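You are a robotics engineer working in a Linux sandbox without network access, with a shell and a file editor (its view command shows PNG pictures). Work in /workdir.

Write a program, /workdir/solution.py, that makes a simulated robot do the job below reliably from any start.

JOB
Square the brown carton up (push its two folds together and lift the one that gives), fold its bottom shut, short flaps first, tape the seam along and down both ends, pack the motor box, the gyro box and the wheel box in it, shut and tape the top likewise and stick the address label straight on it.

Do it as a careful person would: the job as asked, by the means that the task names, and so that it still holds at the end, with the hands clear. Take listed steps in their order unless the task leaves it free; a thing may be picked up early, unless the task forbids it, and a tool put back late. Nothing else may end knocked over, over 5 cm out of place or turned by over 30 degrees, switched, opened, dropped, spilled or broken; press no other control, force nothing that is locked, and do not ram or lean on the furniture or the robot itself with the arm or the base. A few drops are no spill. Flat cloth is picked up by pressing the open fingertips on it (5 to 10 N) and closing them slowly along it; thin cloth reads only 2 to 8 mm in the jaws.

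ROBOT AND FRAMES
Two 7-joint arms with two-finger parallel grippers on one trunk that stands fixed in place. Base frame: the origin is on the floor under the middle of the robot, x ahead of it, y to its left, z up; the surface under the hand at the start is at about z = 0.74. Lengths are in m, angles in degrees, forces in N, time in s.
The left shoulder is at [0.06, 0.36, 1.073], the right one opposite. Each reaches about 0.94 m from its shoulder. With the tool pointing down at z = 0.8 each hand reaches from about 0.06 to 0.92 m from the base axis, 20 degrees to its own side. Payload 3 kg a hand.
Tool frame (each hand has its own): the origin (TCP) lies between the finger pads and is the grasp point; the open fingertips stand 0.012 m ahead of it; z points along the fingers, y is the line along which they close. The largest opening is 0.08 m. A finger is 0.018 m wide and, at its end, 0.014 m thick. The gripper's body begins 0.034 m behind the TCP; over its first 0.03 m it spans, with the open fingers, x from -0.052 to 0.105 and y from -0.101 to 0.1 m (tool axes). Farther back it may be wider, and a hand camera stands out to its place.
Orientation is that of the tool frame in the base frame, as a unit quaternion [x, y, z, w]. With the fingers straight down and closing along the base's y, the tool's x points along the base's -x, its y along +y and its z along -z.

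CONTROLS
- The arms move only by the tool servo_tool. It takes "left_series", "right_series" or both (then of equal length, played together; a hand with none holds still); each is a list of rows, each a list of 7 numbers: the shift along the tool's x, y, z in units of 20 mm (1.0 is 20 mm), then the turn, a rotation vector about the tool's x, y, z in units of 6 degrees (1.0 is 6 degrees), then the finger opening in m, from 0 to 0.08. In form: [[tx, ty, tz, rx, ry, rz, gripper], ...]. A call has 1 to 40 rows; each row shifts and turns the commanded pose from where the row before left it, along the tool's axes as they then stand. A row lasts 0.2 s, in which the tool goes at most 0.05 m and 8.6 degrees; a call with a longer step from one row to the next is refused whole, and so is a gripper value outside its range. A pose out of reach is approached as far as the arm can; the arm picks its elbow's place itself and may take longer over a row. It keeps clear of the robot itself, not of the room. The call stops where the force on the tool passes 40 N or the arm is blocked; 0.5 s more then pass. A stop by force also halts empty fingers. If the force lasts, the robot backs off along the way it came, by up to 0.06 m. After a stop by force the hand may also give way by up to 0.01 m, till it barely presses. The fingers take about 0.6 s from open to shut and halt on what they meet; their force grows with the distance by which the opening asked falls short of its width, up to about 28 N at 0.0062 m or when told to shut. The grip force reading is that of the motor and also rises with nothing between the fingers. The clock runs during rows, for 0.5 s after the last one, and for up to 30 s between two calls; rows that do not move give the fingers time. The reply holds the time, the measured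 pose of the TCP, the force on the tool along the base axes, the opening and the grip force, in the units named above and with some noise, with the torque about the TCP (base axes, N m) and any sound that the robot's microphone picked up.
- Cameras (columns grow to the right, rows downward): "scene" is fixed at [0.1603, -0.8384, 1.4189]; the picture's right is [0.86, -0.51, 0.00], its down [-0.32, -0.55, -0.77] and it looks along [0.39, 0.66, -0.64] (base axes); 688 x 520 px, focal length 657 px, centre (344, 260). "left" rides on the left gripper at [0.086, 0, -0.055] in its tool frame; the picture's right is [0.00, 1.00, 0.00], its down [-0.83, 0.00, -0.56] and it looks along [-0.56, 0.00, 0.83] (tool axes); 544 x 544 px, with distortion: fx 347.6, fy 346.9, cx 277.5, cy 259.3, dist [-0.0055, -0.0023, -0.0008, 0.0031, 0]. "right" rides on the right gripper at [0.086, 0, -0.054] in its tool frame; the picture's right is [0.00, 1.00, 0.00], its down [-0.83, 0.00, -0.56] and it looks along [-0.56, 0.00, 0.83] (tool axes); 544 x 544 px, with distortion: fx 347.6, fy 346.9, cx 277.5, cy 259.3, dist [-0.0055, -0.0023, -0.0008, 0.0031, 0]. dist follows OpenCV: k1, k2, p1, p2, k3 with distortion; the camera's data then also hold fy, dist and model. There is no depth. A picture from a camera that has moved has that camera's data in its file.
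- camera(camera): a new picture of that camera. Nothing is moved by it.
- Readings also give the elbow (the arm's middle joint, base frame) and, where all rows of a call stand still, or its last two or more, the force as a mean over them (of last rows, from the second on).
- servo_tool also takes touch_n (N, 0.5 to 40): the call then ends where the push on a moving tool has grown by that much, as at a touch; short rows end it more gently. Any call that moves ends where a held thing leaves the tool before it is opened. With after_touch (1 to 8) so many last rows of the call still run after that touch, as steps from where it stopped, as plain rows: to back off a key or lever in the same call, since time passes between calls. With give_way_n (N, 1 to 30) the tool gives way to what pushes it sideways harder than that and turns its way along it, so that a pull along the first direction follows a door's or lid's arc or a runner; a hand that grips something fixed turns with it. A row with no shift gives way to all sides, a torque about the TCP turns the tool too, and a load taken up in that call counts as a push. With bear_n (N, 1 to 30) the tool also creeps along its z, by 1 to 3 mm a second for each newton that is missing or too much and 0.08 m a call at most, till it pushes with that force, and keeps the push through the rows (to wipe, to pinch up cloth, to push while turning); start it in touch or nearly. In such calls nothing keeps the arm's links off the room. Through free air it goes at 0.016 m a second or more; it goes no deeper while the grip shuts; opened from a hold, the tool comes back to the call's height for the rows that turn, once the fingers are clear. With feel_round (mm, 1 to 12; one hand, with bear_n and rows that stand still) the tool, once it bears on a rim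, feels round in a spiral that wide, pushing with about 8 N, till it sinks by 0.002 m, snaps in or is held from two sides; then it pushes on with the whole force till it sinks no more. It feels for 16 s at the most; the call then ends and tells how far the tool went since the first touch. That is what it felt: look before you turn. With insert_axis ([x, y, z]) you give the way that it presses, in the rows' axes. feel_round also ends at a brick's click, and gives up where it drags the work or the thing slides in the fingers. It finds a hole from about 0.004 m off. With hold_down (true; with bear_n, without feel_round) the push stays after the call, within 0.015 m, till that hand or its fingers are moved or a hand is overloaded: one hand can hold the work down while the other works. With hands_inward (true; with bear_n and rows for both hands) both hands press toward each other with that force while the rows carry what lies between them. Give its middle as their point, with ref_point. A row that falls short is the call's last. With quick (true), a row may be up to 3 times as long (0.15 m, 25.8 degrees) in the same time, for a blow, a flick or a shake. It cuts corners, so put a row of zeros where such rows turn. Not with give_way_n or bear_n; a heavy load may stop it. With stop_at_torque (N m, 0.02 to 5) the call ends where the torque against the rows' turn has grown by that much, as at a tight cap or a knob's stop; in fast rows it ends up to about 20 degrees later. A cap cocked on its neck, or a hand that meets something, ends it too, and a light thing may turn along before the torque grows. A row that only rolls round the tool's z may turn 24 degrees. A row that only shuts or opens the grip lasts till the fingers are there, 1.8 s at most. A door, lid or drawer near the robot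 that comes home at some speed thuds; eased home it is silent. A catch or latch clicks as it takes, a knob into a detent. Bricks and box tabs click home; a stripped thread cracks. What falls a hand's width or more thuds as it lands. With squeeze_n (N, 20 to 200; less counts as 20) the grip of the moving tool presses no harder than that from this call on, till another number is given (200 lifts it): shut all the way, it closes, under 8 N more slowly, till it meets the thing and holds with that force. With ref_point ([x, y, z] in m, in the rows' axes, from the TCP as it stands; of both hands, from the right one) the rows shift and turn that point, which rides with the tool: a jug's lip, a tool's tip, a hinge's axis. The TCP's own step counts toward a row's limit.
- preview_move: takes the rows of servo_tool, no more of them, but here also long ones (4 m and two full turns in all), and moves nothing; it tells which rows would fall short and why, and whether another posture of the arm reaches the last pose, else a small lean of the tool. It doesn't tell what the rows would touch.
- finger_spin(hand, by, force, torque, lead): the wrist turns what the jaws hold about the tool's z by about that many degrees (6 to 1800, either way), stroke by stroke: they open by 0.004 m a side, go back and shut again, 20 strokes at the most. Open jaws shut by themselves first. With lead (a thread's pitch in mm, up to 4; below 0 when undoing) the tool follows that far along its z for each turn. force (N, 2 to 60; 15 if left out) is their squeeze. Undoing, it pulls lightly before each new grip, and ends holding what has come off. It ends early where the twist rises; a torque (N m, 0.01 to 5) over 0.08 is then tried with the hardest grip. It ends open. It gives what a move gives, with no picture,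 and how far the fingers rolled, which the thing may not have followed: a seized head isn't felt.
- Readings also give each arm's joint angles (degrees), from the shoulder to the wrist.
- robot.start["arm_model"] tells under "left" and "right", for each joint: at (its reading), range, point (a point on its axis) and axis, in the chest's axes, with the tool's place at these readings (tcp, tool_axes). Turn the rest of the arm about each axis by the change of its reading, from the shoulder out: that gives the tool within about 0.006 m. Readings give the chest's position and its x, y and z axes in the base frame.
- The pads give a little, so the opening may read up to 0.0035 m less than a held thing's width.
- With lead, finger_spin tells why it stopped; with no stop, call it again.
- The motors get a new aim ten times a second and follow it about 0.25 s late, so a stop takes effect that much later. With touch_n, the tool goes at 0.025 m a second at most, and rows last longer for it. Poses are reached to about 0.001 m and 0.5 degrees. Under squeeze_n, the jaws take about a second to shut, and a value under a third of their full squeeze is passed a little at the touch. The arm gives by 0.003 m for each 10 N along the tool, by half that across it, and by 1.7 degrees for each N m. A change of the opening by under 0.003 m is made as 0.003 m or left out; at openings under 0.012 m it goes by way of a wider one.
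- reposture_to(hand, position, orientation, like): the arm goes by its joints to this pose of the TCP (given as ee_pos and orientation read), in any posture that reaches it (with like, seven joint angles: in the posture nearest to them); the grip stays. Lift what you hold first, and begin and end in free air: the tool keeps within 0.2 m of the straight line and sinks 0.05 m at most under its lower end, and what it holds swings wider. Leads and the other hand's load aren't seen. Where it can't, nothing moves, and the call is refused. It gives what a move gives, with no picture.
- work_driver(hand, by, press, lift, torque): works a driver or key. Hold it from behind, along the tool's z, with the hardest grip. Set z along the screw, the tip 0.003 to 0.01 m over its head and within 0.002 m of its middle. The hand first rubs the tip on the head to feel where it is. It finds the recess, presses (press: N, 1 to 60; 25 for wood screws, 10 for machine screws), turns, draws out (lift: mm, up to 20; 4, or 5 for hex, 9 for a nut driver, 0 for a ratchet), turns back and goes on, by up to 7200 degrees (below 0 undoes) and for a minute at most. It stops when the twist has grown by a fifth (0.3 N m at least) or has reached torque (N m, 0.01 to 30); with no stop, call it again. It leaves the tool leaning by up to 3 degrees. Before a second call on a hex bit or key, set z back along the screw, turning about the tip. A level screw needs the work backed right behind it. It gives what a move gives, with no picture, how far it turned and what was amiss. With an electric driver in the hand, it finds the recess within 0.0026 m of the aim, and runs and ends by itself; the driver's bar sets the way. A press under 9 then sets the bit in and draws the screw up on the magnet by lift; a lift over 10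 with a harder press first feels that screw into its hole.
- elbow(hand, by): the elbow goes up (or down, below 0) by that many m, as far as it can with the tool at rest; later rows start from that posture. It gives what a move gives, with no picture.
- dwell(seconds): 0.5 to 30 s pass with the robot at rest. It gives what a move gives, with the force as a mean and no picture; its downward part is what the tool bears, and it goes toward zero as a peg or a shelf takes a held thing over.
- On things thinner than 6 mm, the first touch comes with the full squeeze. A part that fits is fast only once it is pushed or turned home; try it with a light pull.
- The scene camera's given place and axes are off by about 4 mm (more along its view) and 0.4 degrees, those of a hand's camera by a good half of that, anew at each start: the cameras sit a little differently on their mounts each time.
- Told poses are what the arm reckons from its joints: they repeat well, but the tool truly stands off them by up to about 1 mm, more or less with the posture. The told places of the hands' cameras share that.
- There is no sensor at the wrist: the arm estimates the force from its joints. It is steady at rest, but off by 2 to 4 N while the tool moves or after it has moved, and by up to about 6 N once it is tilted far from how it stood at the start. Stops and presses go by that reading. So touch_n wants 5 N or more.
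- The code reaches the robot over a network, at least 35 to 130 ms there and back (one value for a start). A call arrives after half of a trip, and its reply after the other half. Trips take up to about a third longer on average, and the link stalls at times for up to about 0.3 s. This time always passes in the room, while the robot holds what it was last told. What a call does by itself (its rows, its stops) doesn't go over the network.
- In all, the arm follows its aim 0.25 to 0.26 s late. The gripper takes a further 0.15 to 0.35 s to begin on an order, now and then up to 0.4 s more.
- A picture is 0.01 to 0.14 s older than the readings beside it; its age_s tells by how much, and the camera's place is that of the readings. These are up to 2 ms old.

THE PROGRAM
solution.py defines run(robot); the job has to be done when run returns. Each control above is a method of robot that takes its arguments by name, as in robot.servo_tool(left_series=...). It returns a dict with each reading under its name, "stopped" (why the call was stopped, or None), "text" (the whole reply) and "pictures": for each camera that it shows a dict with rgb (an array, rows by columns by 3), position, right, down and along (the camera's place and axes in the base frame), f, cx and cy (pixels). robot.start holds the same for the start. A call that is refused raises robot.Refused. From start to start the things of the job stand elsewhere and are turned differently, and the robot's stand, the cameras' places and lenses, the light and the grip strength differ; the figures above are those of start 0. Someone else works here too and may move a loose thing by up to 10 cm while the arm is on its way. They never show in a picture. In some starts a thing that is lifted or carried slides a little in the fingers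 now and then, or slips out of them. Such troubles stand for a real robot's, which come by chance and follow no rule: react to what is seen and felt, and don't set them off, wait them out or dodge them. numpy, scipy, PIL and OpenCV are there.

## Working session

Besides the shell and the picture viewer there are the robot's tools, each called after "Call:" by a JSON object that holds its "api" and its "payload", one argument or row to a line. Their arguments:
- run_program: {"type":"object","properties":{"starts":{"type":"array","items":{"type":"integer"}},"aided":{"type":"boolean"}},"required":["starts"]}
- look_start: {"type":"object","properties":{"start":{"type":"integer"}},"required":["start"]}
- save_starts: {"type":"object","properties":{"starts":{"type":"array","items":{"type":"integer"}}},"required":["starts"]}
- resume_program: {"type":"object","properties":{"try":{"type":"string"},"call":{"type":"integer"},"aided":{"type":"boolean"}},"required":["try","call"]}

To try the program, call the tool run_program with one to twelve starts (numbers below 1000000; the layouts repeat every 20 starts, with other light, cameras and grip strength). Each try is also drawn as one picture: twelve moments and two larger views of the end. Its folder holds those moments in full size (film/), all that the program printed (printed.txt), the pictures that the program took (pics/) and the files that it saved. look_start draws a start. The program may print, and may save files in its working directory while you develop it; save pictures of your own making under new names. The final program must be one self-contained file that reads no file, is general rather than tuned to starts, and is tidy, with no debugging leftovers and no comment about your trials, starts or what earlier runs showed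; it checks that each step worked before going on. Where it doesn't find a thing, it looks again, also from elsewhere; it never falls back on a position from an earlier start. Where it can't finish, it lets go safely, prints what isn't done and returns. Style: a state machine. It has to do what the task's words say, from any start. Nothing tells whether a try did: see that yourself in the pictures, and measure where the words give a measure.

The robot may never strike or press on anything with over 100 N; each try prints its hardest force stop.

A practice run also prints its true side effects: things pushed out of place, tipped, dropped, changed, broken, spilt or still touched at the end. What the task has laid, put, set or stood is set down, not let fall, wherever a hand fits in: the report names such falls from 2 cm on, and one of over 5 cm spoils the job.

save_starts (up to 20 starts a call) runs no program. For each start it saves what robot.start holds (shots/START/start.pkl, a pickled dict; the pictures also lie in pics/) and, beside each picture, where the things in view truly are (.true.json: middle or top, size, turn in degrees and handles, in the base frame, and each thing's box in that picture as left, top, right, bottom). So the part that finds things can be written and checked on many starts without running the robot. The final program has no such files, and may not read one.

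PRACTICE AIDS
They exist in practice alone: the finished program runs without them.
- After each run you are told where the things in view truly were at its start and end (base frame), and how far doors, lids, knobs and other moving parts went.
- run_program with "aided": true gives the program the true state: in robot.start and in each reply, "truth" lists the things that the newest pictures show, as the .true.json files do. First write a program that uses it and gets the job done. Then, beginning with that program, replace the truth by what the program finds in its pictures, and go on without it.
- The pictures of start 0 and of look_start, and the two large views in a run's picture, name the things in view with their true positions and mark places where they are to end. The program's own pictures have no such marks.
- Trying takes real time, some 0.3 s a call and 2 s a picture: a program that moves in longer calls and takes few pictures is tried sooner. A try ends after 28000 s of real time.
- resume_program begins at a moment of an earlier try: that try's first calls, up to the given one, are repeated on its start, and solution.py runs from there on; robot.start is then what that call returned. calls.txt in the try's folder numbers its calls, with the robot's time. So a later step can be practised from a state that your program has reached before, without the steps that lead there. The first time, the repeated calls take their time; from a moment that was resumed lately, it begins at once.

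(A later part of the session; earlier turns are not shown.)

Call:
{"api": "run_program", "payload": {
  "starts": [102,103,104,105,106,107,108,109,110,111],
  "aided": true
}}

```text
start 102: the program ran to its end; ended at 1231 s after 610 calls; force stops 0; side effects: none; picture: runs/115_start102/film.png
truly, at the start (base frame, m): brown carton middle [0.539, -0.096, 0.742], turned -80.0 degrees; motor box middle [0.446, 0.088, 0.758], turned 33.0 degrees; brown carton inside top [0.501, -0.103, 0.811], turned -80.0 degrees; gyro box middle [0.455, 0.21, 0.753], turned 88.0 degrees; wheel box middle [0.644, 0.141, 0.755], turned 132.0 degrees; address label middle [0.699, 0.009, 0.815], turned -102.0 degrees; brown carton back wall middle [0.563, -0.229, 0.75], turned to 178.0 degrees (shut 90.0, open 0.0); brown carton back top flap middle [0.641, -0.214, 0.75], turned to 0.0 degrees (shut 90.0, open 0.0); brown carton back bottom flap middle [0.486, -0.243, 0.75], turned to 0.0 degrees (shut 90.0, open 0.0); brown carton right top flap middle [0.642, -0.242, 0.744], turned to -0.0 degrees (shut 90.0, open 0.0); brown carton right bottom flap middle [0.495, -0.269, 0.744], turned to -0.0 degrees (shut 90.0, open 0.0); red tape gun middle [0.566, -0.394, 0.769], turned 18.0 degrees; brown carton left wall middle [0.534, -0.069, 0.748], turned to 2.0 degrees (shut 90.0, open 0.0); brown carton front top flap middle [0.617, -0.082, 0.742], turned to 0.0 degrees (shut 90.0, open 0.0); brown carton front bottom flap middle [0.461, -0.11, 0.742], turned to 0.0 degrees (shut 90.0, open 0.0); brown carton left top flap middle [0.608, -0.055, 0.748], turned to 0.0 degrees (shut 90.0, open 0.0)
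truly, at the end (base frame, m): brown carton middle [0.471, -0.07, 0.786], turned 14.0 degrees; address label middle [0.481, -0.105, 0.833], turned -75.0 degrees; new propeller middle [0.549, -0.56, 0.765], turned 0.0 degrees; thick washer middle [0.454, -0.652, 0.751], turned 90.0 degrees; red tape gun middle [0.564, -0.389, 0.769], turned 20.0 degrees; knurled nut middle [0.454, -0.704, 0.753], turned 90.0 degrees; spinner cone middle [0.454, -0.764, 0.771], turned 90.0 degrees; brown carton front top flap middle [0.48, -0.103, 0.831], turned to 90.2 degrees (shut 90.0, open 0.0); brown carton back top flap middle [0.5, -0.17, 0.831], turned to 89.9 degrees (shut 90.0, open 0.0); brown carton back wall middle [0.508, -0.204, 0.786], turned to 91.5 degrees (shut 90.0, open 0.0)
truly, parts that move: brown carton back wall turns from 90 (shut) to 0 (open) degrees: 178 at the start, 45 to 178 on the way, 91.5 at the end; brown carton back top flap turns from 90 (shut) to 0 (open) degrees: 0 at the start, -85.6 to 90.4 on the way, 89.9 at the end; brown carton back bottom flap turns from 90 (shut) to 0 (open) degrees: 0 at the start, -1.6 to 90.5 on the way, 90 at the end; brown carton right top flap turns from 90 (shut) to 0 (open) degrees: -0 at the start, -0 to 102.2 on the way, 89.9 at the end; brown carton right bottom flap turns from 90 (shut) to 0 (open) degrees: -0 at the start, -0 to 152 on the way, 89.7 at the end; brown carton left wall turns from 90 (shut) to 0 (open) degrees: 2 at the start, 2 to 135 on the way, 88.5 at the end; brown carton front top flap turns from 90 (shut) to 0 (open) degrees: 0 at the start, -84 to 90.4 on the way, 90.2 at the end; brown carton front bottom flap turns from 90 (shut) to 0 (open) degrees: 0 at the start, 0 to 90.6 on the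 way, 90 at the end

start 103: the program ran to its end; ended at 1152 s after 571 calls; force stops 1, the hardest at 40 N; side effects: none; picture: runs/115_start103/film.png
truly, at the start (base frame, m): brown carton middle [0.412, -0.197, 0.742], turned -111.0 degrees; motor box middle [0.349, -0.014, 0.758], turned 5.0 degrees; brown carton inside top [0.376, -0.184, 0.811], turned -111.0 degrees; gyro box middle [0.351, 0.104, 0.753], turned -38.0 degrees; wheel box middle [0.46, 0.068, 0.755], turned 69.0 degrees; address label middle [0.558, -0.007, 0.815], turned -116.0 degrees; brown carton back top flap middle [0.438, -0.352, 0.75], turned to 0.0 degrees (shut 90.0, open 0.0); brown carton front top flap middle [0.486, -0.225, 0.742], turned to 0.0 degrees (shut 90.0, open 0.0); brown carton left top flap middle [0.492, -0.198, 0.748], turned to 0.0 degrees (shut 90.0, open 0.0); brown carton right top flap middle [0.425, -0.376, 0.744], turned to -0.0 degrees (shut 90.0, open 0.0); carton leaflet middle [0.802, -0.236, 0.873], turned -85.0 degrees; red tape gun middle [0.437, -0.499, 0.769], turned -7.0 degrees; brown carton back wall middle [0.364, -0.324, 0.75], turned to 178.0 degrees (shut 90.0, open 0.0); brown carton left wall middle [0.422, -0.172, 0.748], turned to 2.0 degrees (shut 90.0, open 0.0); brown carton right wall middle [0.354, -0.35, 0.744], turned to 2.0 degrees (shut 90.0, open 0.0); label feeder middle [0.592, -0.024, 0.777], turned -116.0 degrees
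truly, at the end (base frame, m): brown carton middle [0.449, -0.202, 0.786], turned 28.0 degrees; address label middle [0.475, -0.23, 0.833], turned -62.0 degrees; red tape gun middle [0.423, -0.496, 0.769], turned -8.0 degrees; brown carton left top flap middle [0.427, -0.291, 0.827], turned to 89.9 degrees (shut 90.0, open 0.0); brown carton back top flap middle [0.501, -0.292, 0.831], turned to 89.9 degrees (shut 90.0, open 0.0); new propeller middle [0.449, -0.66, 0.765], turned 0.0 degrees; brown carton back wall middle [0.517, -0.323, 0.786], turned to 91.7 degrees (shut 90.0, open 0.0); brown carton left wall middle [0.397, -0.308, 0.786], turned to 88.3 degrees (shut 90.0, open 0.0); brown carton front top flap middle [0.465, -0.233, 0.831], turned to 90.2 degrees (shut 90.0, open 0.0); brown carton right top flap middle [0.538, -0.234, 0.827], turned to 89.9 degrees (shut 90.0, open 0.0); thick washer middle [0.354, -0.752, 0.751], turned 90.0 degrees; yellow video lead middle [0.63, 0.425, 0.743]; label feeder middle [0.592, -0.024, 0.777], turned -116.0 degrees; brown carton right wall middle [0.568, -0.217, 0.786], turned to 88.3 degrees (shut 90.0, open 0.0); knurled nut middle [0.354, -0.804, 0.753], turned 90.0 degrees
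truly, parts that move: brown carton back top flap turns from 90 (shut) to 0 (open) degrees: 0 at the start, -84.4 to 90.4 on the way, 89.9 at the end; brown carton front top flap turns from 90 (shut) to 0 (open) degrees: 0 at the start, -82.9 to 90.4 on the way, 90.2 at the end; brown carton left top flap turns from 90 (shut) to 0 (open) degrees: 0 at the start, 0 to 98.6 on the way, 89.9 at the end; brown carton right top flap turns from 90 (shut) to 0 (open) degrees: -0 at the start, -0 to 102.2 on the way, 89.9 at the end; brown carton back wall turns from 90 (shut) to 0 (open) degrees: 178 at the start, 45 to 178 on the way, 91.7 at the end; brown carton left wall turns from 90 (shut) to 0 (open) degrees: 2 at the start, 2 to 135 on the way, 88.3 at the end; brown carton right wall turns from 90 (shut) to 0 (open) degrees: 2 at the start, 2 to 135 on the way, 88.3 at the end; brown carton back bottom flap turns from 90 (shut) to 0 (open) degrees: 0 at the start, -1.5 to 90.4 on the way, 90 at the end

start 104: the program ran to its end; ended at 1061 s after 527 calls; force stops 0; side effects: none; picture: runs/115_start104/film.png
truly, at the start (base frame, m): brown carton middle [0.567, -0.225, 0.742], turned 3.0 degrees; motor box middle [0.533, 0.113, 0.758], turned 100.0 degrees; brown carton inside top [0.569, -0.263, 0.811], turned 3.0 degrees; gyro box middle [0.774, 0.15, 0.753], turned 80.0 degrees; wheel box middle [0.549, -0.043, 0.755], turned -82.0 degrees; address label middle [0.743, 0.023, 0.815], turned -113.0 degrees; brown carton left bottom flap middle [0.543, -0.301, 0.748], turned to 0.0 degrees (shut 90.0, open 0.0); brown carton left wall middle [0.539, -0.226, 0.748], turned to 2.0 degrees (shut 90.0, open 0.0); brown carton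 front bottom flap middle [0.571, -0.304, 0.742], turned to 0.0 degrees (shut 90.0, open 0.0); label feeder middle [0.778, 0.008, 0.777], turned -113.0 degrees; brown carton left top flap middle [0.535, -0.151, 0.748], turned to 0.0 degrees (shut 90.0, open 0.0); brown carton front top flap middle [0.563, -0.146, 0.742], turned to 0.0 degrees (shut 90.0, open 0.0); brown carton back bottom flap middle [0.706, -0.297, 0.75], turned to 0.0 degrees (shut 90.0, open 0.0); red tape gun middle [0.668, -0.449, 0.769], turned 16.0 degrees; brown carton back wall middle [0.702, -0.218, 0.75], turned to 178.0 degrees (shut 90.0, open 0.0); brown carton back top flap middle [0.697, -0.139, 0.75], turned to 0.0 degrees (shut 90.0, open 0.0)
truly, at the end (base frame, m): brown carton middle [0.535, -0.102, 0.786], turned 13.0 degrees; address label middle [0.743, 0.023, 0.815], turned -113.0 degrees; new propeller middle [0.599, -0.61, 0.765], turned 0.0 degrees; thick washer middle [0.504, -0.702, 0.751], turned 90.0 degrees; red tape gun middle [0.655, -0.451, 0.769], turned 16.0 degrees; knurled nut middle [0.504, -0.754, 0.753], turned 90.0 degrees; brown carton back top flap middle [0.562, -0.203, 0.831], turned to 90.1 degrees (shut 90.0, open 0.0); brown carton left top flap middle [0.492, -0.183, 0.827], turned to 89.9 degrees (shut 90.0, open 0.0); brown carton back wall middle [0.57, -0.236, 0.786], turned to 91.4 degrees (shut 90.0, open 0.0); spinner cone middle [0.504, -0.814, 0.771], turned 90.0 degrees; brown carton left wall middle [0.459, -0.192, 0.786], turned to 88.6 degrees (shut 90.0, open 0.0)
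truly, parts that move: brown carton left bottom flap turns from 90 (shut) to 0 (open) degrees: 0 at the start, 0 to 155.5 on the way, 89.7 at the end; brown carton left wall turns from 90 (shut) to 0 (open) degrees: 2 at the start, 2 to 135 on the way, 88.6 at the end; brown carton front bottom flap turns from 90 (shut) to 0 (open) degrees: 0 at the start, 0 to 90.6 on the way, 90 at the end; brown carton left top flap turns from 90 (shut) to 0 (open) degrees: 0 at the start, 0 to 99.6 on the way, 89.9 at the end; brown carton front top flap turns from 90 (shut) to 0 (open) degrees: 0 at the start, -84.7 to 90.4 on the way, 90.3 at the end; brown carton back bottom flap turns from 90 (shut) to 0 (open) degrees: 0 at the start, -1.6 to 90.5 on the way, 90 at the end; brown carton back wall turns from 90 (shut) to 0 (open) degrees: 178 at the start, 45 to 178 on the way, 91.4 at the end; brown carton back top flap turns from 90 (shut) to 0 (open) degrees: 0 at the start, -84.3 to 90.4 on the way, 90.1 at the end

start 105: the program ran to its end; ended at 988 s after 473 calls; force stops 0; side effects: none; picture: runs/115_start105/film.png
truly, at the start (base frame, m): motor box middle [0.421, 0.07, 0.758], turned 76.0 degrees; brown carton inside top [0.485, -0.073, 0.811], turned -90.0 degrees; gyro box middle [0.385, 0.201, 0.753], turned 51.0 degrees; wheel box middle [0.554, 0.21, 0.755], turned -135.0 degrees; address label middle [0.647, 0.13, 0.815], turned -90.0 degrees; label feeder middle [0.685, 0.13, 0.777], turned -90.0 degrees; brown carton back wall middle [0.524, -0.207, 0.75], turned to 178.0 degrees (shut 90.0, open 0.0); brown carton back bottom flap middle [0.445, -0.207, 0.75], turned to 0.0 degrees (shut 90.0, open 0.0); brown carton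 left wall middle [0.524, -0.045, 0.748], turned to 2.0 degrees (shut 90.0, open 0.0); brown carton front bottom flap middle [0.445, -0.073, 0.742], turned to 0.0 degrees (shut 90.0, open 0.0); brown carton left bottom flap middle [0.449, -0.045, 0.748], turned to 0.0 degrees (shut 90.0, open 0.0); brown carton right wall middle [0.524, -0.235, 0.744], turned to 2.0 degrees (shut 90.0, open 0.0); brown carton back top flap middle [0.603, -0.207, 0.75], turned to 0.0 degrees (shut 90.0, open 0.0); brown carton right bottom flap middle [0.449, -0.235, 0.744], turned to -0.0 degrees (shut 90.0, open 0.0); brown carton left top flap middle [0.599, -0.045, 0.748], turned to 0.0 degrees (shut 90.0, open 0.0); brown carton front top flap middle [0.603, -0.073, 0.742], turned to 0.0 degrees (shut 90.0, open 0.0)
truly, at the end (base frame, m): brown carton middle [0.495, -0.072, 0.786], turned 20.0 degrees; address label middle [0.503, -0.109, 0.833], turned -69.0 degrees; new propeller middle [0.549, -0.56, 0.765], turned 0.0 degrees; red tape gun middle [0.539, -0.425, 0.769], turned 3.0 degrees; thick washer middle [0.454, -0.652, 0.751], turned 90.0 degrees; knurled nut middle [0.454, -0.704, 0.753], turned 90.0 degrees; spinner cone middle [0.454, -0.764, 0.771], turned 90.0 degrees; label feeder middle [0.685, 0.13, 0.777], turned -90.0 degrees; brown carton front top flap middle [0.506, -0.105, 0.831], turned to 90.2 degrees (shut 90.0, open 0.0); brown carton back top flap middle [0.532, -0.17, 0.831], turned to 89.9 degrees (shut 90.0, open 0.0); brown carton back wall middle [0.544, -0.202, 0.786], turned to 91.3 degrees (shut 90.0, open 0.0)
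truly, parts that move: brown carton back wall turns from 90 (shut) to 0 (open) degrees: 178 at the start, 45 to 178 on the way, 91.3 at the end; brown carton back bottom flap turns from 90 (shut) to 0 (open) degrees: 0 at the start, -1.5 to 90.4 on the way, 90 at the end; brown carton left wall turns from 90 (shut) to 0 (open) degrees: 2 at the start, 2 to 135 on the way, 88.7 at the end; brown carton front bottom flap turns from 90 (shut) to 0 (open) degrees: 0 at the start, 0 to 90.4 on the way, 90 at the end; brown carton left bottom flap turns from 90 (shut) to 0 (open) degrees: 0 at the start, 0 to 155 on the way, 89.7 at the end; brown carton right wall turns from 90 (shut) to 0 (open) degrees: 2 at the start, 2 to 135 on the way, 88.7 at the end; brown carton back top flap turns from 90 (shut) to 0 (open) degrees: 0 at the start, -84.3 to 90.4 on the way, 89.9 at the end; brown carton right bottom flap turns from 90 (shut) to 0 (open) degrees: -0 at the start, -0 to 155.6 on the way, 89.7 at the end

start 106: the program ran to its end; ended at 1013 s after 475 calls; force stops 0; side effects: none; picture: runs/115_start106/film.png
truly, at the start (base frame, m): brown carton middle [0.498, -0.112, 0.742], turned -95.0 degrees; motor box middle [0.377, 0.095, 0.758], turned -157.0 degrees; brown carton inside top [0.46, -0.108, 0.811], turned -95.0 degrees; gyro box middle [0.496, 0.084, 0.753], turned 31.0 degrees; wheel box middle [0.512, 0.195, 0.755], turned -133.0 degrees; address label middle [0.63, 0.109, 0.815], turned -59.0 degrees; brown carton back top flap middle [0.564, -0.253, 0.75], turned to 0.0 degrees (shut 90.0, open 0.0); label feeder middle [0.663, 0.128, 0.777], turned -59.0 degrees; brown carton back wall middle [0.486, -0.246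, 0.75], turned to 178.0 degrees (shut 90.0, open 0.0); brown carton front top flap middle [0.577, -0.119, 0.742], turned to 0.0 degrees (shut 90.0, open 0.0); brown carton left top flap middle [0.576, -0.091, 0.748], turned to 0.0 degrees (shut 90.0, open 0.0); carton leaflet middle [0.874, -0.14, 0.873], turned -90.0 degrees; red tape gun middle [0.59, -0.449, 0.769], turned -9.0 degrees; brown carton left wall middle [0.501, -0.084, 0.748], turned to 2.0 degrees (shut 90.0, open 0.0); brown carton back bottom flap middle [0.407, -0.238, 0.75], turned to 0.0 degrees (shut 90.0, open 0.0); yellow video lead middle [0.68, 0.525, 0.743]
truly, at the end (base frame, m): brown carton middle [0.498, -0.102, 0.786], turned 17.0 degrees; address label middle [0.518, -0.135, 0.833], turned -73.0 degrees; new propeller middle [0.499, -0.56, 0.765], turned 0.0 degrees; thick washer middle [0.404, -0.652, 0.751], turned 90.0 degrees; red tape gun middle [0.601, -0.449, 0.769], turned -8.0 degrees; knurled nut middle [0.404, -0.704, 0.753], turned 90.0 degrees; label feeder middle [0.663, 0.128, 0.777], turned -59.0 degrees; spinner cone middle [0.404, -0.764, 0.771], turned 90.0 degrees; brown carton back top flap middle [0.531, -0.201, 0.831], turned to 89.8 degrees (shut 90.0, open 0.0); brown carton left top flap middle [0.46, -0.186, 0.827], turned to 89.9 degrees (shut 90.0, open 0.0); brown carton back wall middle [0.542, -0.234, 0.786], turned to 91.4 degrees (shut 90.0, open 0.0); brown carton left wall middle [0.427, -0.197, 0.786], turned to 88.6 degrees (shut 90.0, open 0.0)
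truly, parts that move: brown carton back top flap turns from 90 (shut) to 0 (open) degrees: 0 at the start, -84.2 to 90.4 on the way, 89.8 at the end; brown carton back wall turns from 90 (shut) to 0 (open) degrees: 178 at the start, 45 to 178 on the way, 91.4 at the end; brown carton front top flap turns from 90 (shut) to 0 (open) degrees: 0 at the start, -83.9 to 90.4 on the way, 90.2 at the end; brown carton left top flap turns from 90 (shut) to 0 (open) degrees: 0 at the start, 0 to 100.8 on the way, 89.9 at the end; brown carton left wall turns from 90 (shut) to 0 (open) degrees: 2 at the start, 2 to 135 on the way, 88.6 at the end; brown carton back bottom flap turns from 90 (shut) to 0 (open) degrees: 0 at the start, -1.6 to 90.4 on the way, 90 at the end; brown carton left bottom flap turns from 90 (shut) to 0 (open) degrees: 0 at the start, 0 to 155.2 on the way, 89.7 at the end; brown carton front bottom flap turns from 90 (shut) to 0 (open) degrees: 0 at the start, 0 to 90.5 on the way, 90 at the end

start 107: the program ran to its end; ended at 1396 s after 731 calls; force stops 0; side effects: none; picture: runs/115_start107/film.png
truly, at the start (base frame, m): motor box middle [0.399, 0.09, 0.758], turned -112.0 degrees; brown carton inside top [0.456, -0.182, 0.811], turned -34.0 degrees; gyro box middle [0.395, 0.19, 0.753], turned -49.0 degrees; wheel box middle [0.516, 0.189, 0.755], turned 9.0 degrees; address label middle [0.607, 0.17, 0.815], turned -90.0 degrees; brown carton back bottom flap middle [0.546, -0.29, 0.75], turned to 0.0 degrees (shut 90.0, open 0.0); brown carton right bottom flap middle [0.571, -0.302, 0.744], turned to -0.0 degrees (shut 90.0, open 0.0); brown carton back wall middle [0.59, -0.224, 0.75], turned to 178.0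 degrees (shut 90.0, open 0.0); red tape gun middle [0.508, -0.439, 0.769], turned 9.0 degrees; label feeder middle [0.645, 0.17, 0.777], turned -90.0 degrees; brown carton back top flap middle [0.633, -0.158, 0.75], turned to 0.0 degrees (shut 90.0, open 0.0); brown carton front bottom flap middle [0.434, -0.216, 0.742], turned to 0.0 degrees (shut 90.0, open 0.0); carton leaflet middle [0.856, -0.268, 0.873], turned -88.0 degrees; brown carton left bottom flap middle [0.413, -0.197, 0.748], turned to 0.0 degrees (shut 90.0, open 0.0); brown carton left wall middle [0.454, -0.134, 0.748], turned to 2.0 degrees (shut 90.0, open 0.0); brown carton front top flap middle [0.521, -0.084, 0.742], turned to 0.0 degrees (shut 90.0, open 0.0)
truly, at the end (base frame, m): brown carton middle [0.495, -0.084, 0.786], turned 20.0 degrees; address label middle [0.504, -0.12, 0.833], turned -69.0 degrees; new propeller middle [0.499, -0.56, 0.765], turned 0.0 degrees; red tape gun middle [0.508, -0.436, 0.769], turned 10.0 degrees; thick washer middle [0.404, -0.652, 0.751], turned 90.0 degrees; label feeder middle [0.645, 0.17, 0.777], turned -90.0 degrees; knurled nut middle [0.404, -0.704, 0.753], turned 90.0 degrees; spinner cone middle [0.404, -0.764, 0.771], turned 90.0 degrees; brown carton back top flap middle [0.533, -0.181, 0.831], turned to 89.9 degrees (shut 90.0, open 0.0); brown carton left top flap middle [0.461, -0.169, 0.827], turned to 89.9 degrees (shut 90.0, open 0.0); brown carton back wall middle [0.545, -0.213, 0.786], turned to 91.4 degrees (shut 90.0, open 0.0); brown carton front top flap middle [0.506, -0.116, 0.831], turned to 90.2 degrees (shut 90.0, open 0.0); brown carton left wall middle [0.429, -0.182, 0.786], turned to 88.6 degrees (shut 90.0, open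 0.0)
truly, parts that move: brown carton back bottom flap turns from 90 (shut) to 0 (open) degrees: 0 at the start, -1.5 to 90.4 on the way, 90.1 at the end; brown carton right bottom flap turns from 90 (shut) to 0 (open) degrees: -0 at the start, -0 to 153.6 on the way, 89.7 at the end; brown carton back wall turns from 90 (shut) to 0 (open) degrees: 178 at the start, 45 to 178 on the way, 91.4 at the end; brown carton back top flap turns from 90 (shut) to 0 (open) degrees: 0 at the start, -85.6 to 90.4 on the way, 89.9 at the end; brown carton front bottom flap turns from 90 (shut) to 0 (open) degrees: 0 at the start, 0 to 90.5 on the way, 90 at the end; brown carton left bottom flap turns from 90 (shut) to 0 (open) degrees: 0 at the start, 0 to 156.5 on the way, 89.8 at the end; brown carton left wall turns from 90 (shut) to 0 (open) degrees: 2 at the start, 2 to 135 on the way, 88.6 at the end; brown carton front top flap turns from 90 (shut) to 0 (open) degrees: 0 at the start, -84.7 to 90.4 on the way, 90.2 at the end

start 108: the program ran to its end; ended at 1030 s after 494 calls; force stops 1, the hardest at 40 N; side effects: none; picture: runs/115_start108/film.png
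truly, at the start (base frame, m): brown carton middle [0.568, -0.171, 0.742], turned -94.0 degrees; motor box middle [0.57, -0.021, 0.758], turned -176.0 degrees; brown carton inside top [0.529, -0.168, 0.811], turned -94.0 degrees; gyro box middle [0.449, 0.087, 0.753], turned -58.0 degrees; wheel box middle [0.548, 0.074, 0.755], turned 148.0 degrees; address label middle [0.68, 0.056, 0.815], turned -82.0 degrees; label feeder middle [0.717, 0.061, 0.777], turned -82.0 degrees; brown carton back bottom flap middle [0.479, -0.299, 0.75], turned to 0.0 degrees (shut 90.0, open 0.0); brown carton right bottom flap middle [0.48, -0.327, 0.744], turned to -0.0 degrees (shut 90.0, open 0.0); brown carton back wall middle [0.557, -0.305, 0.75], turned to 178.0 degrees (shut 90.0, open 0.0); brown carton right wall middle [0.555, -0.333, 0.744], turned to 2.0 degrees (shut 90.0, open 0.0); brown carton front bottom flap middle [0.489, -0.165, 0.742], turned to 0.0 degrees (shut 90.0, open 0.0); brown carton left bottom flap middle [0.495, -0.137, 0.748], turned to 0.0 degrees (shut 90.0, open 0.0); brown carton back top flap middle [0.636, -0.311, 0.75], turned to 0.0 degrees (shut 90.0, open 0.0); brown carton right top flap middle [0.63, -0.339, 0.744], turned to -0.0 degrees (shut 90.0, open 0.0); brown carton left wall middle [0.57, -0.143, 0.748], turned to 2.0 degrees (shut 90.0, open 0.0)
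truly, at the end (base frame, m): brown carton middle [0.527, -0.163, 0.786], turned 12.0 degrees; address label middle [0.537, -0.199, 0.833], turned -78.0 degrees; red tape gun middle [0.574, -0.511, 0.769], turned 13.0 degrees; new propeller middle [0.549, -0.66, 0.765], turned 0.0 degrees; brown carton back top flap middle [0.551, -0.264, 0.831], turned to 89.9 degrees (shut 90.0, open 0.0); brown carton left top flap middle [0.481, -0.242, 0.827], turned to 89.8 degrees (shut 90.0, open 0.0); brown carton back wall middle [0.558, -0.298, 0.786], turned to 91.5 degrees (shut 90.0, open 0.0); brown carton left wall middle [0.448, -0.25, 0.786], turned to 88.5 degrees (shut 90.0, open 0.0); thick washer middle [0.454, -0.752, 0.751], turned 90.0 degrees; brown carton front top flap middle [0.534, -0.196, 0.831], turned to 90.2 degrees (shut 90.0, open 0.0); brown carton right top flap middle [0.604, -0.218, 0.827], turned to 89.8 degrees (shut 90.0, open 0.0); knurled nut middle [0.454, -0.804, 0.753], turned 90.0 degrees
truly, parts that move: brown carton back bottom flap turns from 90 (shut) to 0 (open) degrees: 0 at the start, -1.6 to 90.4 on the way, 90 at the end; brown carton right bottom flap turns from 90 (shut) to 0 (open) degrees: -0 at the start, -0 to 153 on the way, 89.7 at the end; brown carton back wall turns from 90 (shut) to 0 (open) degrees: 178 at the start, 45 to 178 on the way, 91.5 at the end; brown carton right wall turns from 90 (shut) to 0 (open) degrees: 2 at the start, 2 to 135 on the way, 88.5 at the end; brown carton front bottom flap turns from 90 (shut) to 0 (open) degrees: 0 at the start, 0 to 90.5 on the way, 90 at the end; brown carton left bottom flap turns from 90 (shut) to 0 (open) degrees: 0 at the start, 0 to 156.7 on the way,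 89.7 at the end; brown carton back top flap turns from 90 (shut) to 0 (open) degrees: 0 at the start, -84.4 to 90.4 on the way, 89.9 at the end; brown carton right top flap turns from 90 (shut) to 0 (open) degrees: -0 at the start, -0 to 101.8 on the way, 89.8 at the end

start 109: the program ran to its end; ended at 1029 s after 547 calls; force stops 0; side effects: none; picture: runs/115_start109/film.png
truly, at the start (base frame, m): motor box middle [0.33, 0.179, 0.758], turned -30.0 degrees; brown carton inside top [0.353, -0.067, 0.811], turned -82.0 degrees; wheel box middle [0.455, 0.127, 0.755], turned 27.0 degrees; address label middle [0.579, 0.188, 0.815], turned -115.0 degrees; carton leaflet middle [0.809, -0.068, 0.873], turned -90.0 degrees; label feeder middle [0.613, 0.172, 0.777], turned -115.0 degrees; red tape gun middle [0.54, -0.335, 0.769], turned 1.0 degrees; brown carton back top flap middle [0.487, -0.185, 0.75], turned to 0.0 degrees (shut 90.0, open 0.0); brown carton right top flap middle [0.487, -0.213, 0.744], turned to -0.0 degrees (shut 90.0, open 0.0); brown carton front top flap middle [0.469, -0.051, 0.742], turned to 0.0 degrees (shut 90.0, open 0.0); brown carton back wall middle [0.409, -0.195, 0.75], turned to 178.0 degrees (shut 90.0, open 0.0); brown carton right wall middle [0.412, -0.223, 0.744], turned to 2.0 degrees (shut 90.0, open 0.0); brown carton left top flap middle [0.462, -0.024, 0.748], turned to 0.0 degrees (shut 90.0, open 0.0); yellow video lead middle [0.63, 0.575, 0.743]; yellow video plug middle [0.747, 0.552, 0.746], turned -90.0 degrees; brown carton left wall middle [0.387, -0.034, 0.748], turned to 2.0 degrees (shut 90.0, open 0.0)
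truly, at the end (base frame, m): brown carton middle [0.449, 0.0, 0.786], turned 25.0 degrees; address label middle [0.579, 0.188, 0.815], turned -115.0 degrees; new propeller middle [0.449, -0.51, 0.765], turned 0.0 degrees; thick washer middle [0.354, -0.602, 0.751], turned 90.0 degrees; label feeder middle [0.613, 0.172, 0.777], turned -115.0 degrees; knurled nut middle [0.354, -0.654, 0.753], turned 90.0 degrees; brown carton front top flap middle [0.463, -0.031, 0.831], turned to 90.3 degrees (shut 90.0, open 0.0); spinner cone middle [0.354, -0.714, 0.771], turned 90.0 degrees; brown carton right top flap middle [0.536, -0.036, 0.827], turned to 89.9 degrees (shut 90.0, open 0.0); brown carton right wall middle [0.567, -0.021, 0.786], turned to 88.6 degrees (shut 90.0, open 0.0); brown carton left top flap middle [0.422, -0.087, 0.827], turned to 89.9 degrees (shut 90.0, open 0.0); brown carton back top flap middle [0.495, -0.093, 0.831], turned to 90.1 degrees (shut 90.0, open 0.0); broken propeller middle [0.671, -0.673, 0.745], turned -82.0 degrees; brown carton front bottom flap middle [0.463, -0.031, 0.742], turned to 90.0 degrees (shut 90.0, open 0.0)
truly, parts that move: brown carton back top flap turns from 90 (shut) to 0 (open) degrees: 0 at the start, -84.9 to 90.4 on the way, 90.1 at the end; brown carton right top flap turns from 90 (shut) to 0 (open) degrees: -0 at the start, -0 to 101.7 on the way, 89.9 at the end; brown carton front top flap turns from 90 (shut) to 0 (open) degrees: 0 at the start, -84.4 to 90.4 on the way, 90.3 at the end; brown carton back wall turns from 90 (shut) to 0 (open) degrees: 178 at the start, 45 to 178 on the way, 91.4 at the end; brown carton right wall turns from 90 (shut) to 0 (open) degrees: 2 at the start, 2 to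 135 on the way, 88.6 at the end; brown carton left top flap turns from 90 (shut) to 0 (open) degrees: 0 at the start, 0 to 101.9 on the way, 89.9 at the end; brown carton left wall turns from 90 (shut) to 0 (open) degrees: 2 at the start, 2 to 135 on the way, 88.6 at the end; brown carton right bottom flap turns from 90 (shut) to 0 (open) degrees: -0 at the start, -0 to 154.3 on the way, 89.7 at the end

start 110: the program ran to its end; ended at 442 s after 320 calls; force stops 5, the hardest at 43 N; side effects: none; picture: runs/115_start110/film.png
truly, at the start (base frame, m): brown carton middle [0.54, -0.151, 0.742], turned -100.0 degrees; motor box middle [0.33, -0.038, 0.758], turned 9.0 degrees; brown carton inside top [0.502, -0.144, 0.811], turned -100.0 degrees; gyro box middle [0.334, 0.056, 0.753], turned 173.0 degrees; wheel box middle [0.422, 0.136, 0.755], turned -86.0 degrees; address label middle [0.576, 0.076, 0.815], turned -78.0 degrees; label feeder middle [0.613, 0.084, 0.777], turned -78.0 degrees; brown carton back wall middle [0.516, -0.284, 0.75], turned to 178.0 degrees (shut 90.0, open 0.0); brown carton back top flap middle [0.593, -0.298, 0.75], turned to 0.0 degrees (shut 90.0, open 0.0); carton leaflet middle [0.779, -0.232, 0.873], turned -90.0 degrees; brown carton back bottom flap middle [0.438, -0.27, 0.75], turned to 0.0 degrees (shut 90.0, open 0.0); brown carton left wall middle [0.545, -0.124, 0.748], turned to 2.0 degrees (shut 90.0, open 0.0); brown carton front top flap middle [0.618, -0.165, 0.742], turned to 0.0 degrees (shut 90.0, open 0.0); brown carton left top flap middle [0.619, -0.137, 0.748], turned to 0.0 degrees (shut 90.0, open 0.0); brown carton front bottom flap middle [0.462, -0.137, 0.742],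 turned to 0.0 degrees (shut 90.0, open 0.0); brown carton left bottom flap middle [0.471, -0.111, 0.748], turned to 0.0 degrees (shut 90.0, open 0.0)
truly, at the end (base frame, m): brown carton middle [0.409, -0.085, 0.742], turned -39.0 degrees; motor box middle [0.303, 0.136, 0.758], turned -21.0 degrees; brown carton inside top [0.385, -0.115, 0.811], turned -39.0 degrees; gyro box middle [0.366, 0.179, 0.753], turned 173.0 degrees; wheel box middle [0.434, 0.14, 0.755], turned -94.0 degrees; address label middle [0.576, 0.076, 0.815], turned -78.0 degrees; new propeller middle [0.449, -0.61, 0.765], turned 0.0 degrees; red tape gun middle [0.49, -0.454, 0.769], turned 12.0 degrees; brown carton left top flap middle [0.412, 0.01, 0.8], turned to -0.1 degrees (shut 90.0, open 0.0); label feeder middle [0.613, 0.084, 0.777], turned -78.0 degrees; thick washer middle [0.354, -0.702, 0.751], turned 90.0 degrees; brown carton back top flap middle [0.519, -0.072, 0.857], turned to 0.0 degrees (shut 90.0, open 0.0); brown carton back bottom flap middle [0.419, -0.194, 0.857], turned to -0.5 degrees (shut 90.0, open 0.0); brown carton right bottom flap middle [0.466, -0.228, 0.798], turned to 0.8 degrees (shut 90.0, open 0.0); brown carton left wall middle [0.364, -0.048, 0.8], turned to 55.4 degrees (shut 90.0, open 0.0); knurled nut middle [0.354, -0.754, 0.753], turned 90.0 degrees
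truly, parts that move: brown carton back wall turns from 90 (shut) to 0 (open) degrees: 178 at the start, 74.7 to 178 on the way, 124.6 at the end; brown carton back top flap turns from 90 (shut) to 0 (open) degrees: 0 at the start, 0 to 0 on the way, 0 at the end; brown carton back bottom flap turns from 90 (shut) to 0 (open) degrees: 0 at the start, -0.5 to 0 on the way, -0.5 at the end; brown carton left wall turns from 90 (shut) to 0 (open) degrees: 2 at the start, 2 to 105.3 on the way, 55.4 at the end; brown carton front top flap turns from 90 (shut) to 0 (open) degrees: 0 at the start, 0 to 0.6 on the way, 0.4 at the end; brown carton left top flap turns from 90 (shut) to 0 (open) degrees: 0 at the start, -0.1 to 0 on the way, -0.1 at the end; brown carton front bottom flap turns from 90 (shut) to 0 (open) degrees: 0 at the start, 0 to 0.6 on the way, 0.5 at the end; brown carton left bottom flap turns from 90 (shut) to 0 (open) degrees: 0 at the start, -0.1 to 0 on the way, -0.1 at the end

start 111: the program ran to its end; ended at 388 s after 276 calls; force stops 1, the hardest at 40 N; side effects: none; picture: runs/115_start111/film.png
truly, at the start (base frame, m): brown carton middle [0.424, -0.122, 0.742], turned -90.0 degrees; motor box middle [0.583, -0.055, 0.758], turned -111.0 degrees; brown carton inside top [0.385, -0.122, 0.811], turned -90.0 degrees; gyro box middle [0.323, 0.13, 0.753], turned 126.0 degrees; wheel box middle [0.467, 0.164, 0.755], turned 139.0 degrees; address label middle [0.547, 0.08, 0.815], turned -90.0 degrees; label feeder middle [0.585, 0.08, 0.777], turned -90.0 degrees; brown carton back top flap middle [0.503, -0.257, 0.75], turned to 0.0 degrees (shut 90.0, open 0.0); brown carton back wall middle [0.424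, -0.257, 0.75], turned to 178.0 degrees (shut 90.0, open 0.0); brown carton back bottom flap middle [0.345, -0.257, 0.75], turned to 0.0 degrees (shut 90.0, open 0.0); brown carton front top flap middle [0.503, -0.122, 0.742], turned to 0.0 degrees (shut 90.0, open 0.0); brown carton left top flap middle [0.499, -0.095, 0.748], turned to 0.0 degrees (shut 90.0, open 0.0); brown carton left wall middle [0.424, -0.095, 0.748], turned to 2.0 degrees (shut 90.0, open 0.0); brown carton front bottom flap middle [0.345, -0.122, 0.742], turned to 0.0 degrees (shut 90.0, open 0.0); brown carton left bottom flap middle [0.349, -0.095, 0.748], turned to 0.0 degrees (shut 90.0, open 0.0); red tape gun middle [0.453, -0.476, 0.769], turned 2.0 degrees
truly, at the end (base frame, m): brown carton middle [0.39, -0.083, 0.742], turned -60.0 degrees; motor box middle [0.651, -0.076, 0.758], turned -125.0 degrees; brown carton inside top [0.356, -0.102, 0.811], turned -60.0 degrees; gyro box middle [0.323, 0.13, 0.753], turned 126.0 degrees; wheel box middle [0.467, 0.164, 0.755], turned 139.0 degrees; address label middle [0.547, 0.08, 0.815], turned -90.0 degrees; red tape gun middle [0.453, -0.476, 0.769], turned 2.0 degrees; new propeller middle [0.449, -0.61, 0.765], turned 0.0 degrees; label feeder middle [0.585, 0.08, 0.777], turned -90.0 degrees; thick washer middle [0.354, -0.702, 0.751], turned 90.0 degrees; brown carton left top flap middle [0.437, -0.014, 0.779], turned to 0.0 degrees (shut 90.0, open 0.0); brown carton back bottom flap middle [0.379, -0.225, 0.812], turned to 0.0 degrees (shut 90.0, open 0.0); brown carton right bottom flap middle [0.401, -0.255, 0.775], turned to -0.0 degrees (shut 90.0, open 0.0); knurled nut middle [0.354, -0.754, 0.753], turned 90.0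 degrees; brown carton left wall middle [0.371, -0.051, 0.779], turned to 29.4 degrees (shut 90.0, open 0.0); brown carton back wall middle [0.448, -0.185, 0.812], turned to 150.6 degrees (shut 90.0, open 0.0)
truly, parts that move: brown carton back top flap turns from 90 (shut) to 0 (open) degrees: 0 at the start, 0 to 0 on the way, 0 at the end; brown carton back wall turns from 90 (shut) to 0 (open) degrees: 178 at the start, 77.3 to 178 on the way, 150.6 at the end; brown carton back bottom flap turns from 90 (shut) to 0 (open) degrees: 0 at the start, 0 to 0 on the way, 0 at the end; brown carton front top flap turns from 90 (shut) to 0 (open) degrees: 0 at the start, 0 to 0.3 on the way, 0.3 at the end; brown carton left top flap turns from 90 (shut) to 0 (open) degrees: 0 at the start, 0 to 0 on the way, 0 at the end; brown carton left wall turns from 90 (shut) to 0 (open) degrees: 2 at the start, 2 to 102.7 on the way, 29.4 at the end; brown carton front bottom flap turns from 90 (shut) to 0 (open) degrees: 0 at the start, 0 to 0.1 on the way, 0.1 at the end; brown carton left bottom flap turns from 90 (shut) to 0 (open) degrees: 0 at the start, 0 to 0 on the way, 0 at the end
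```

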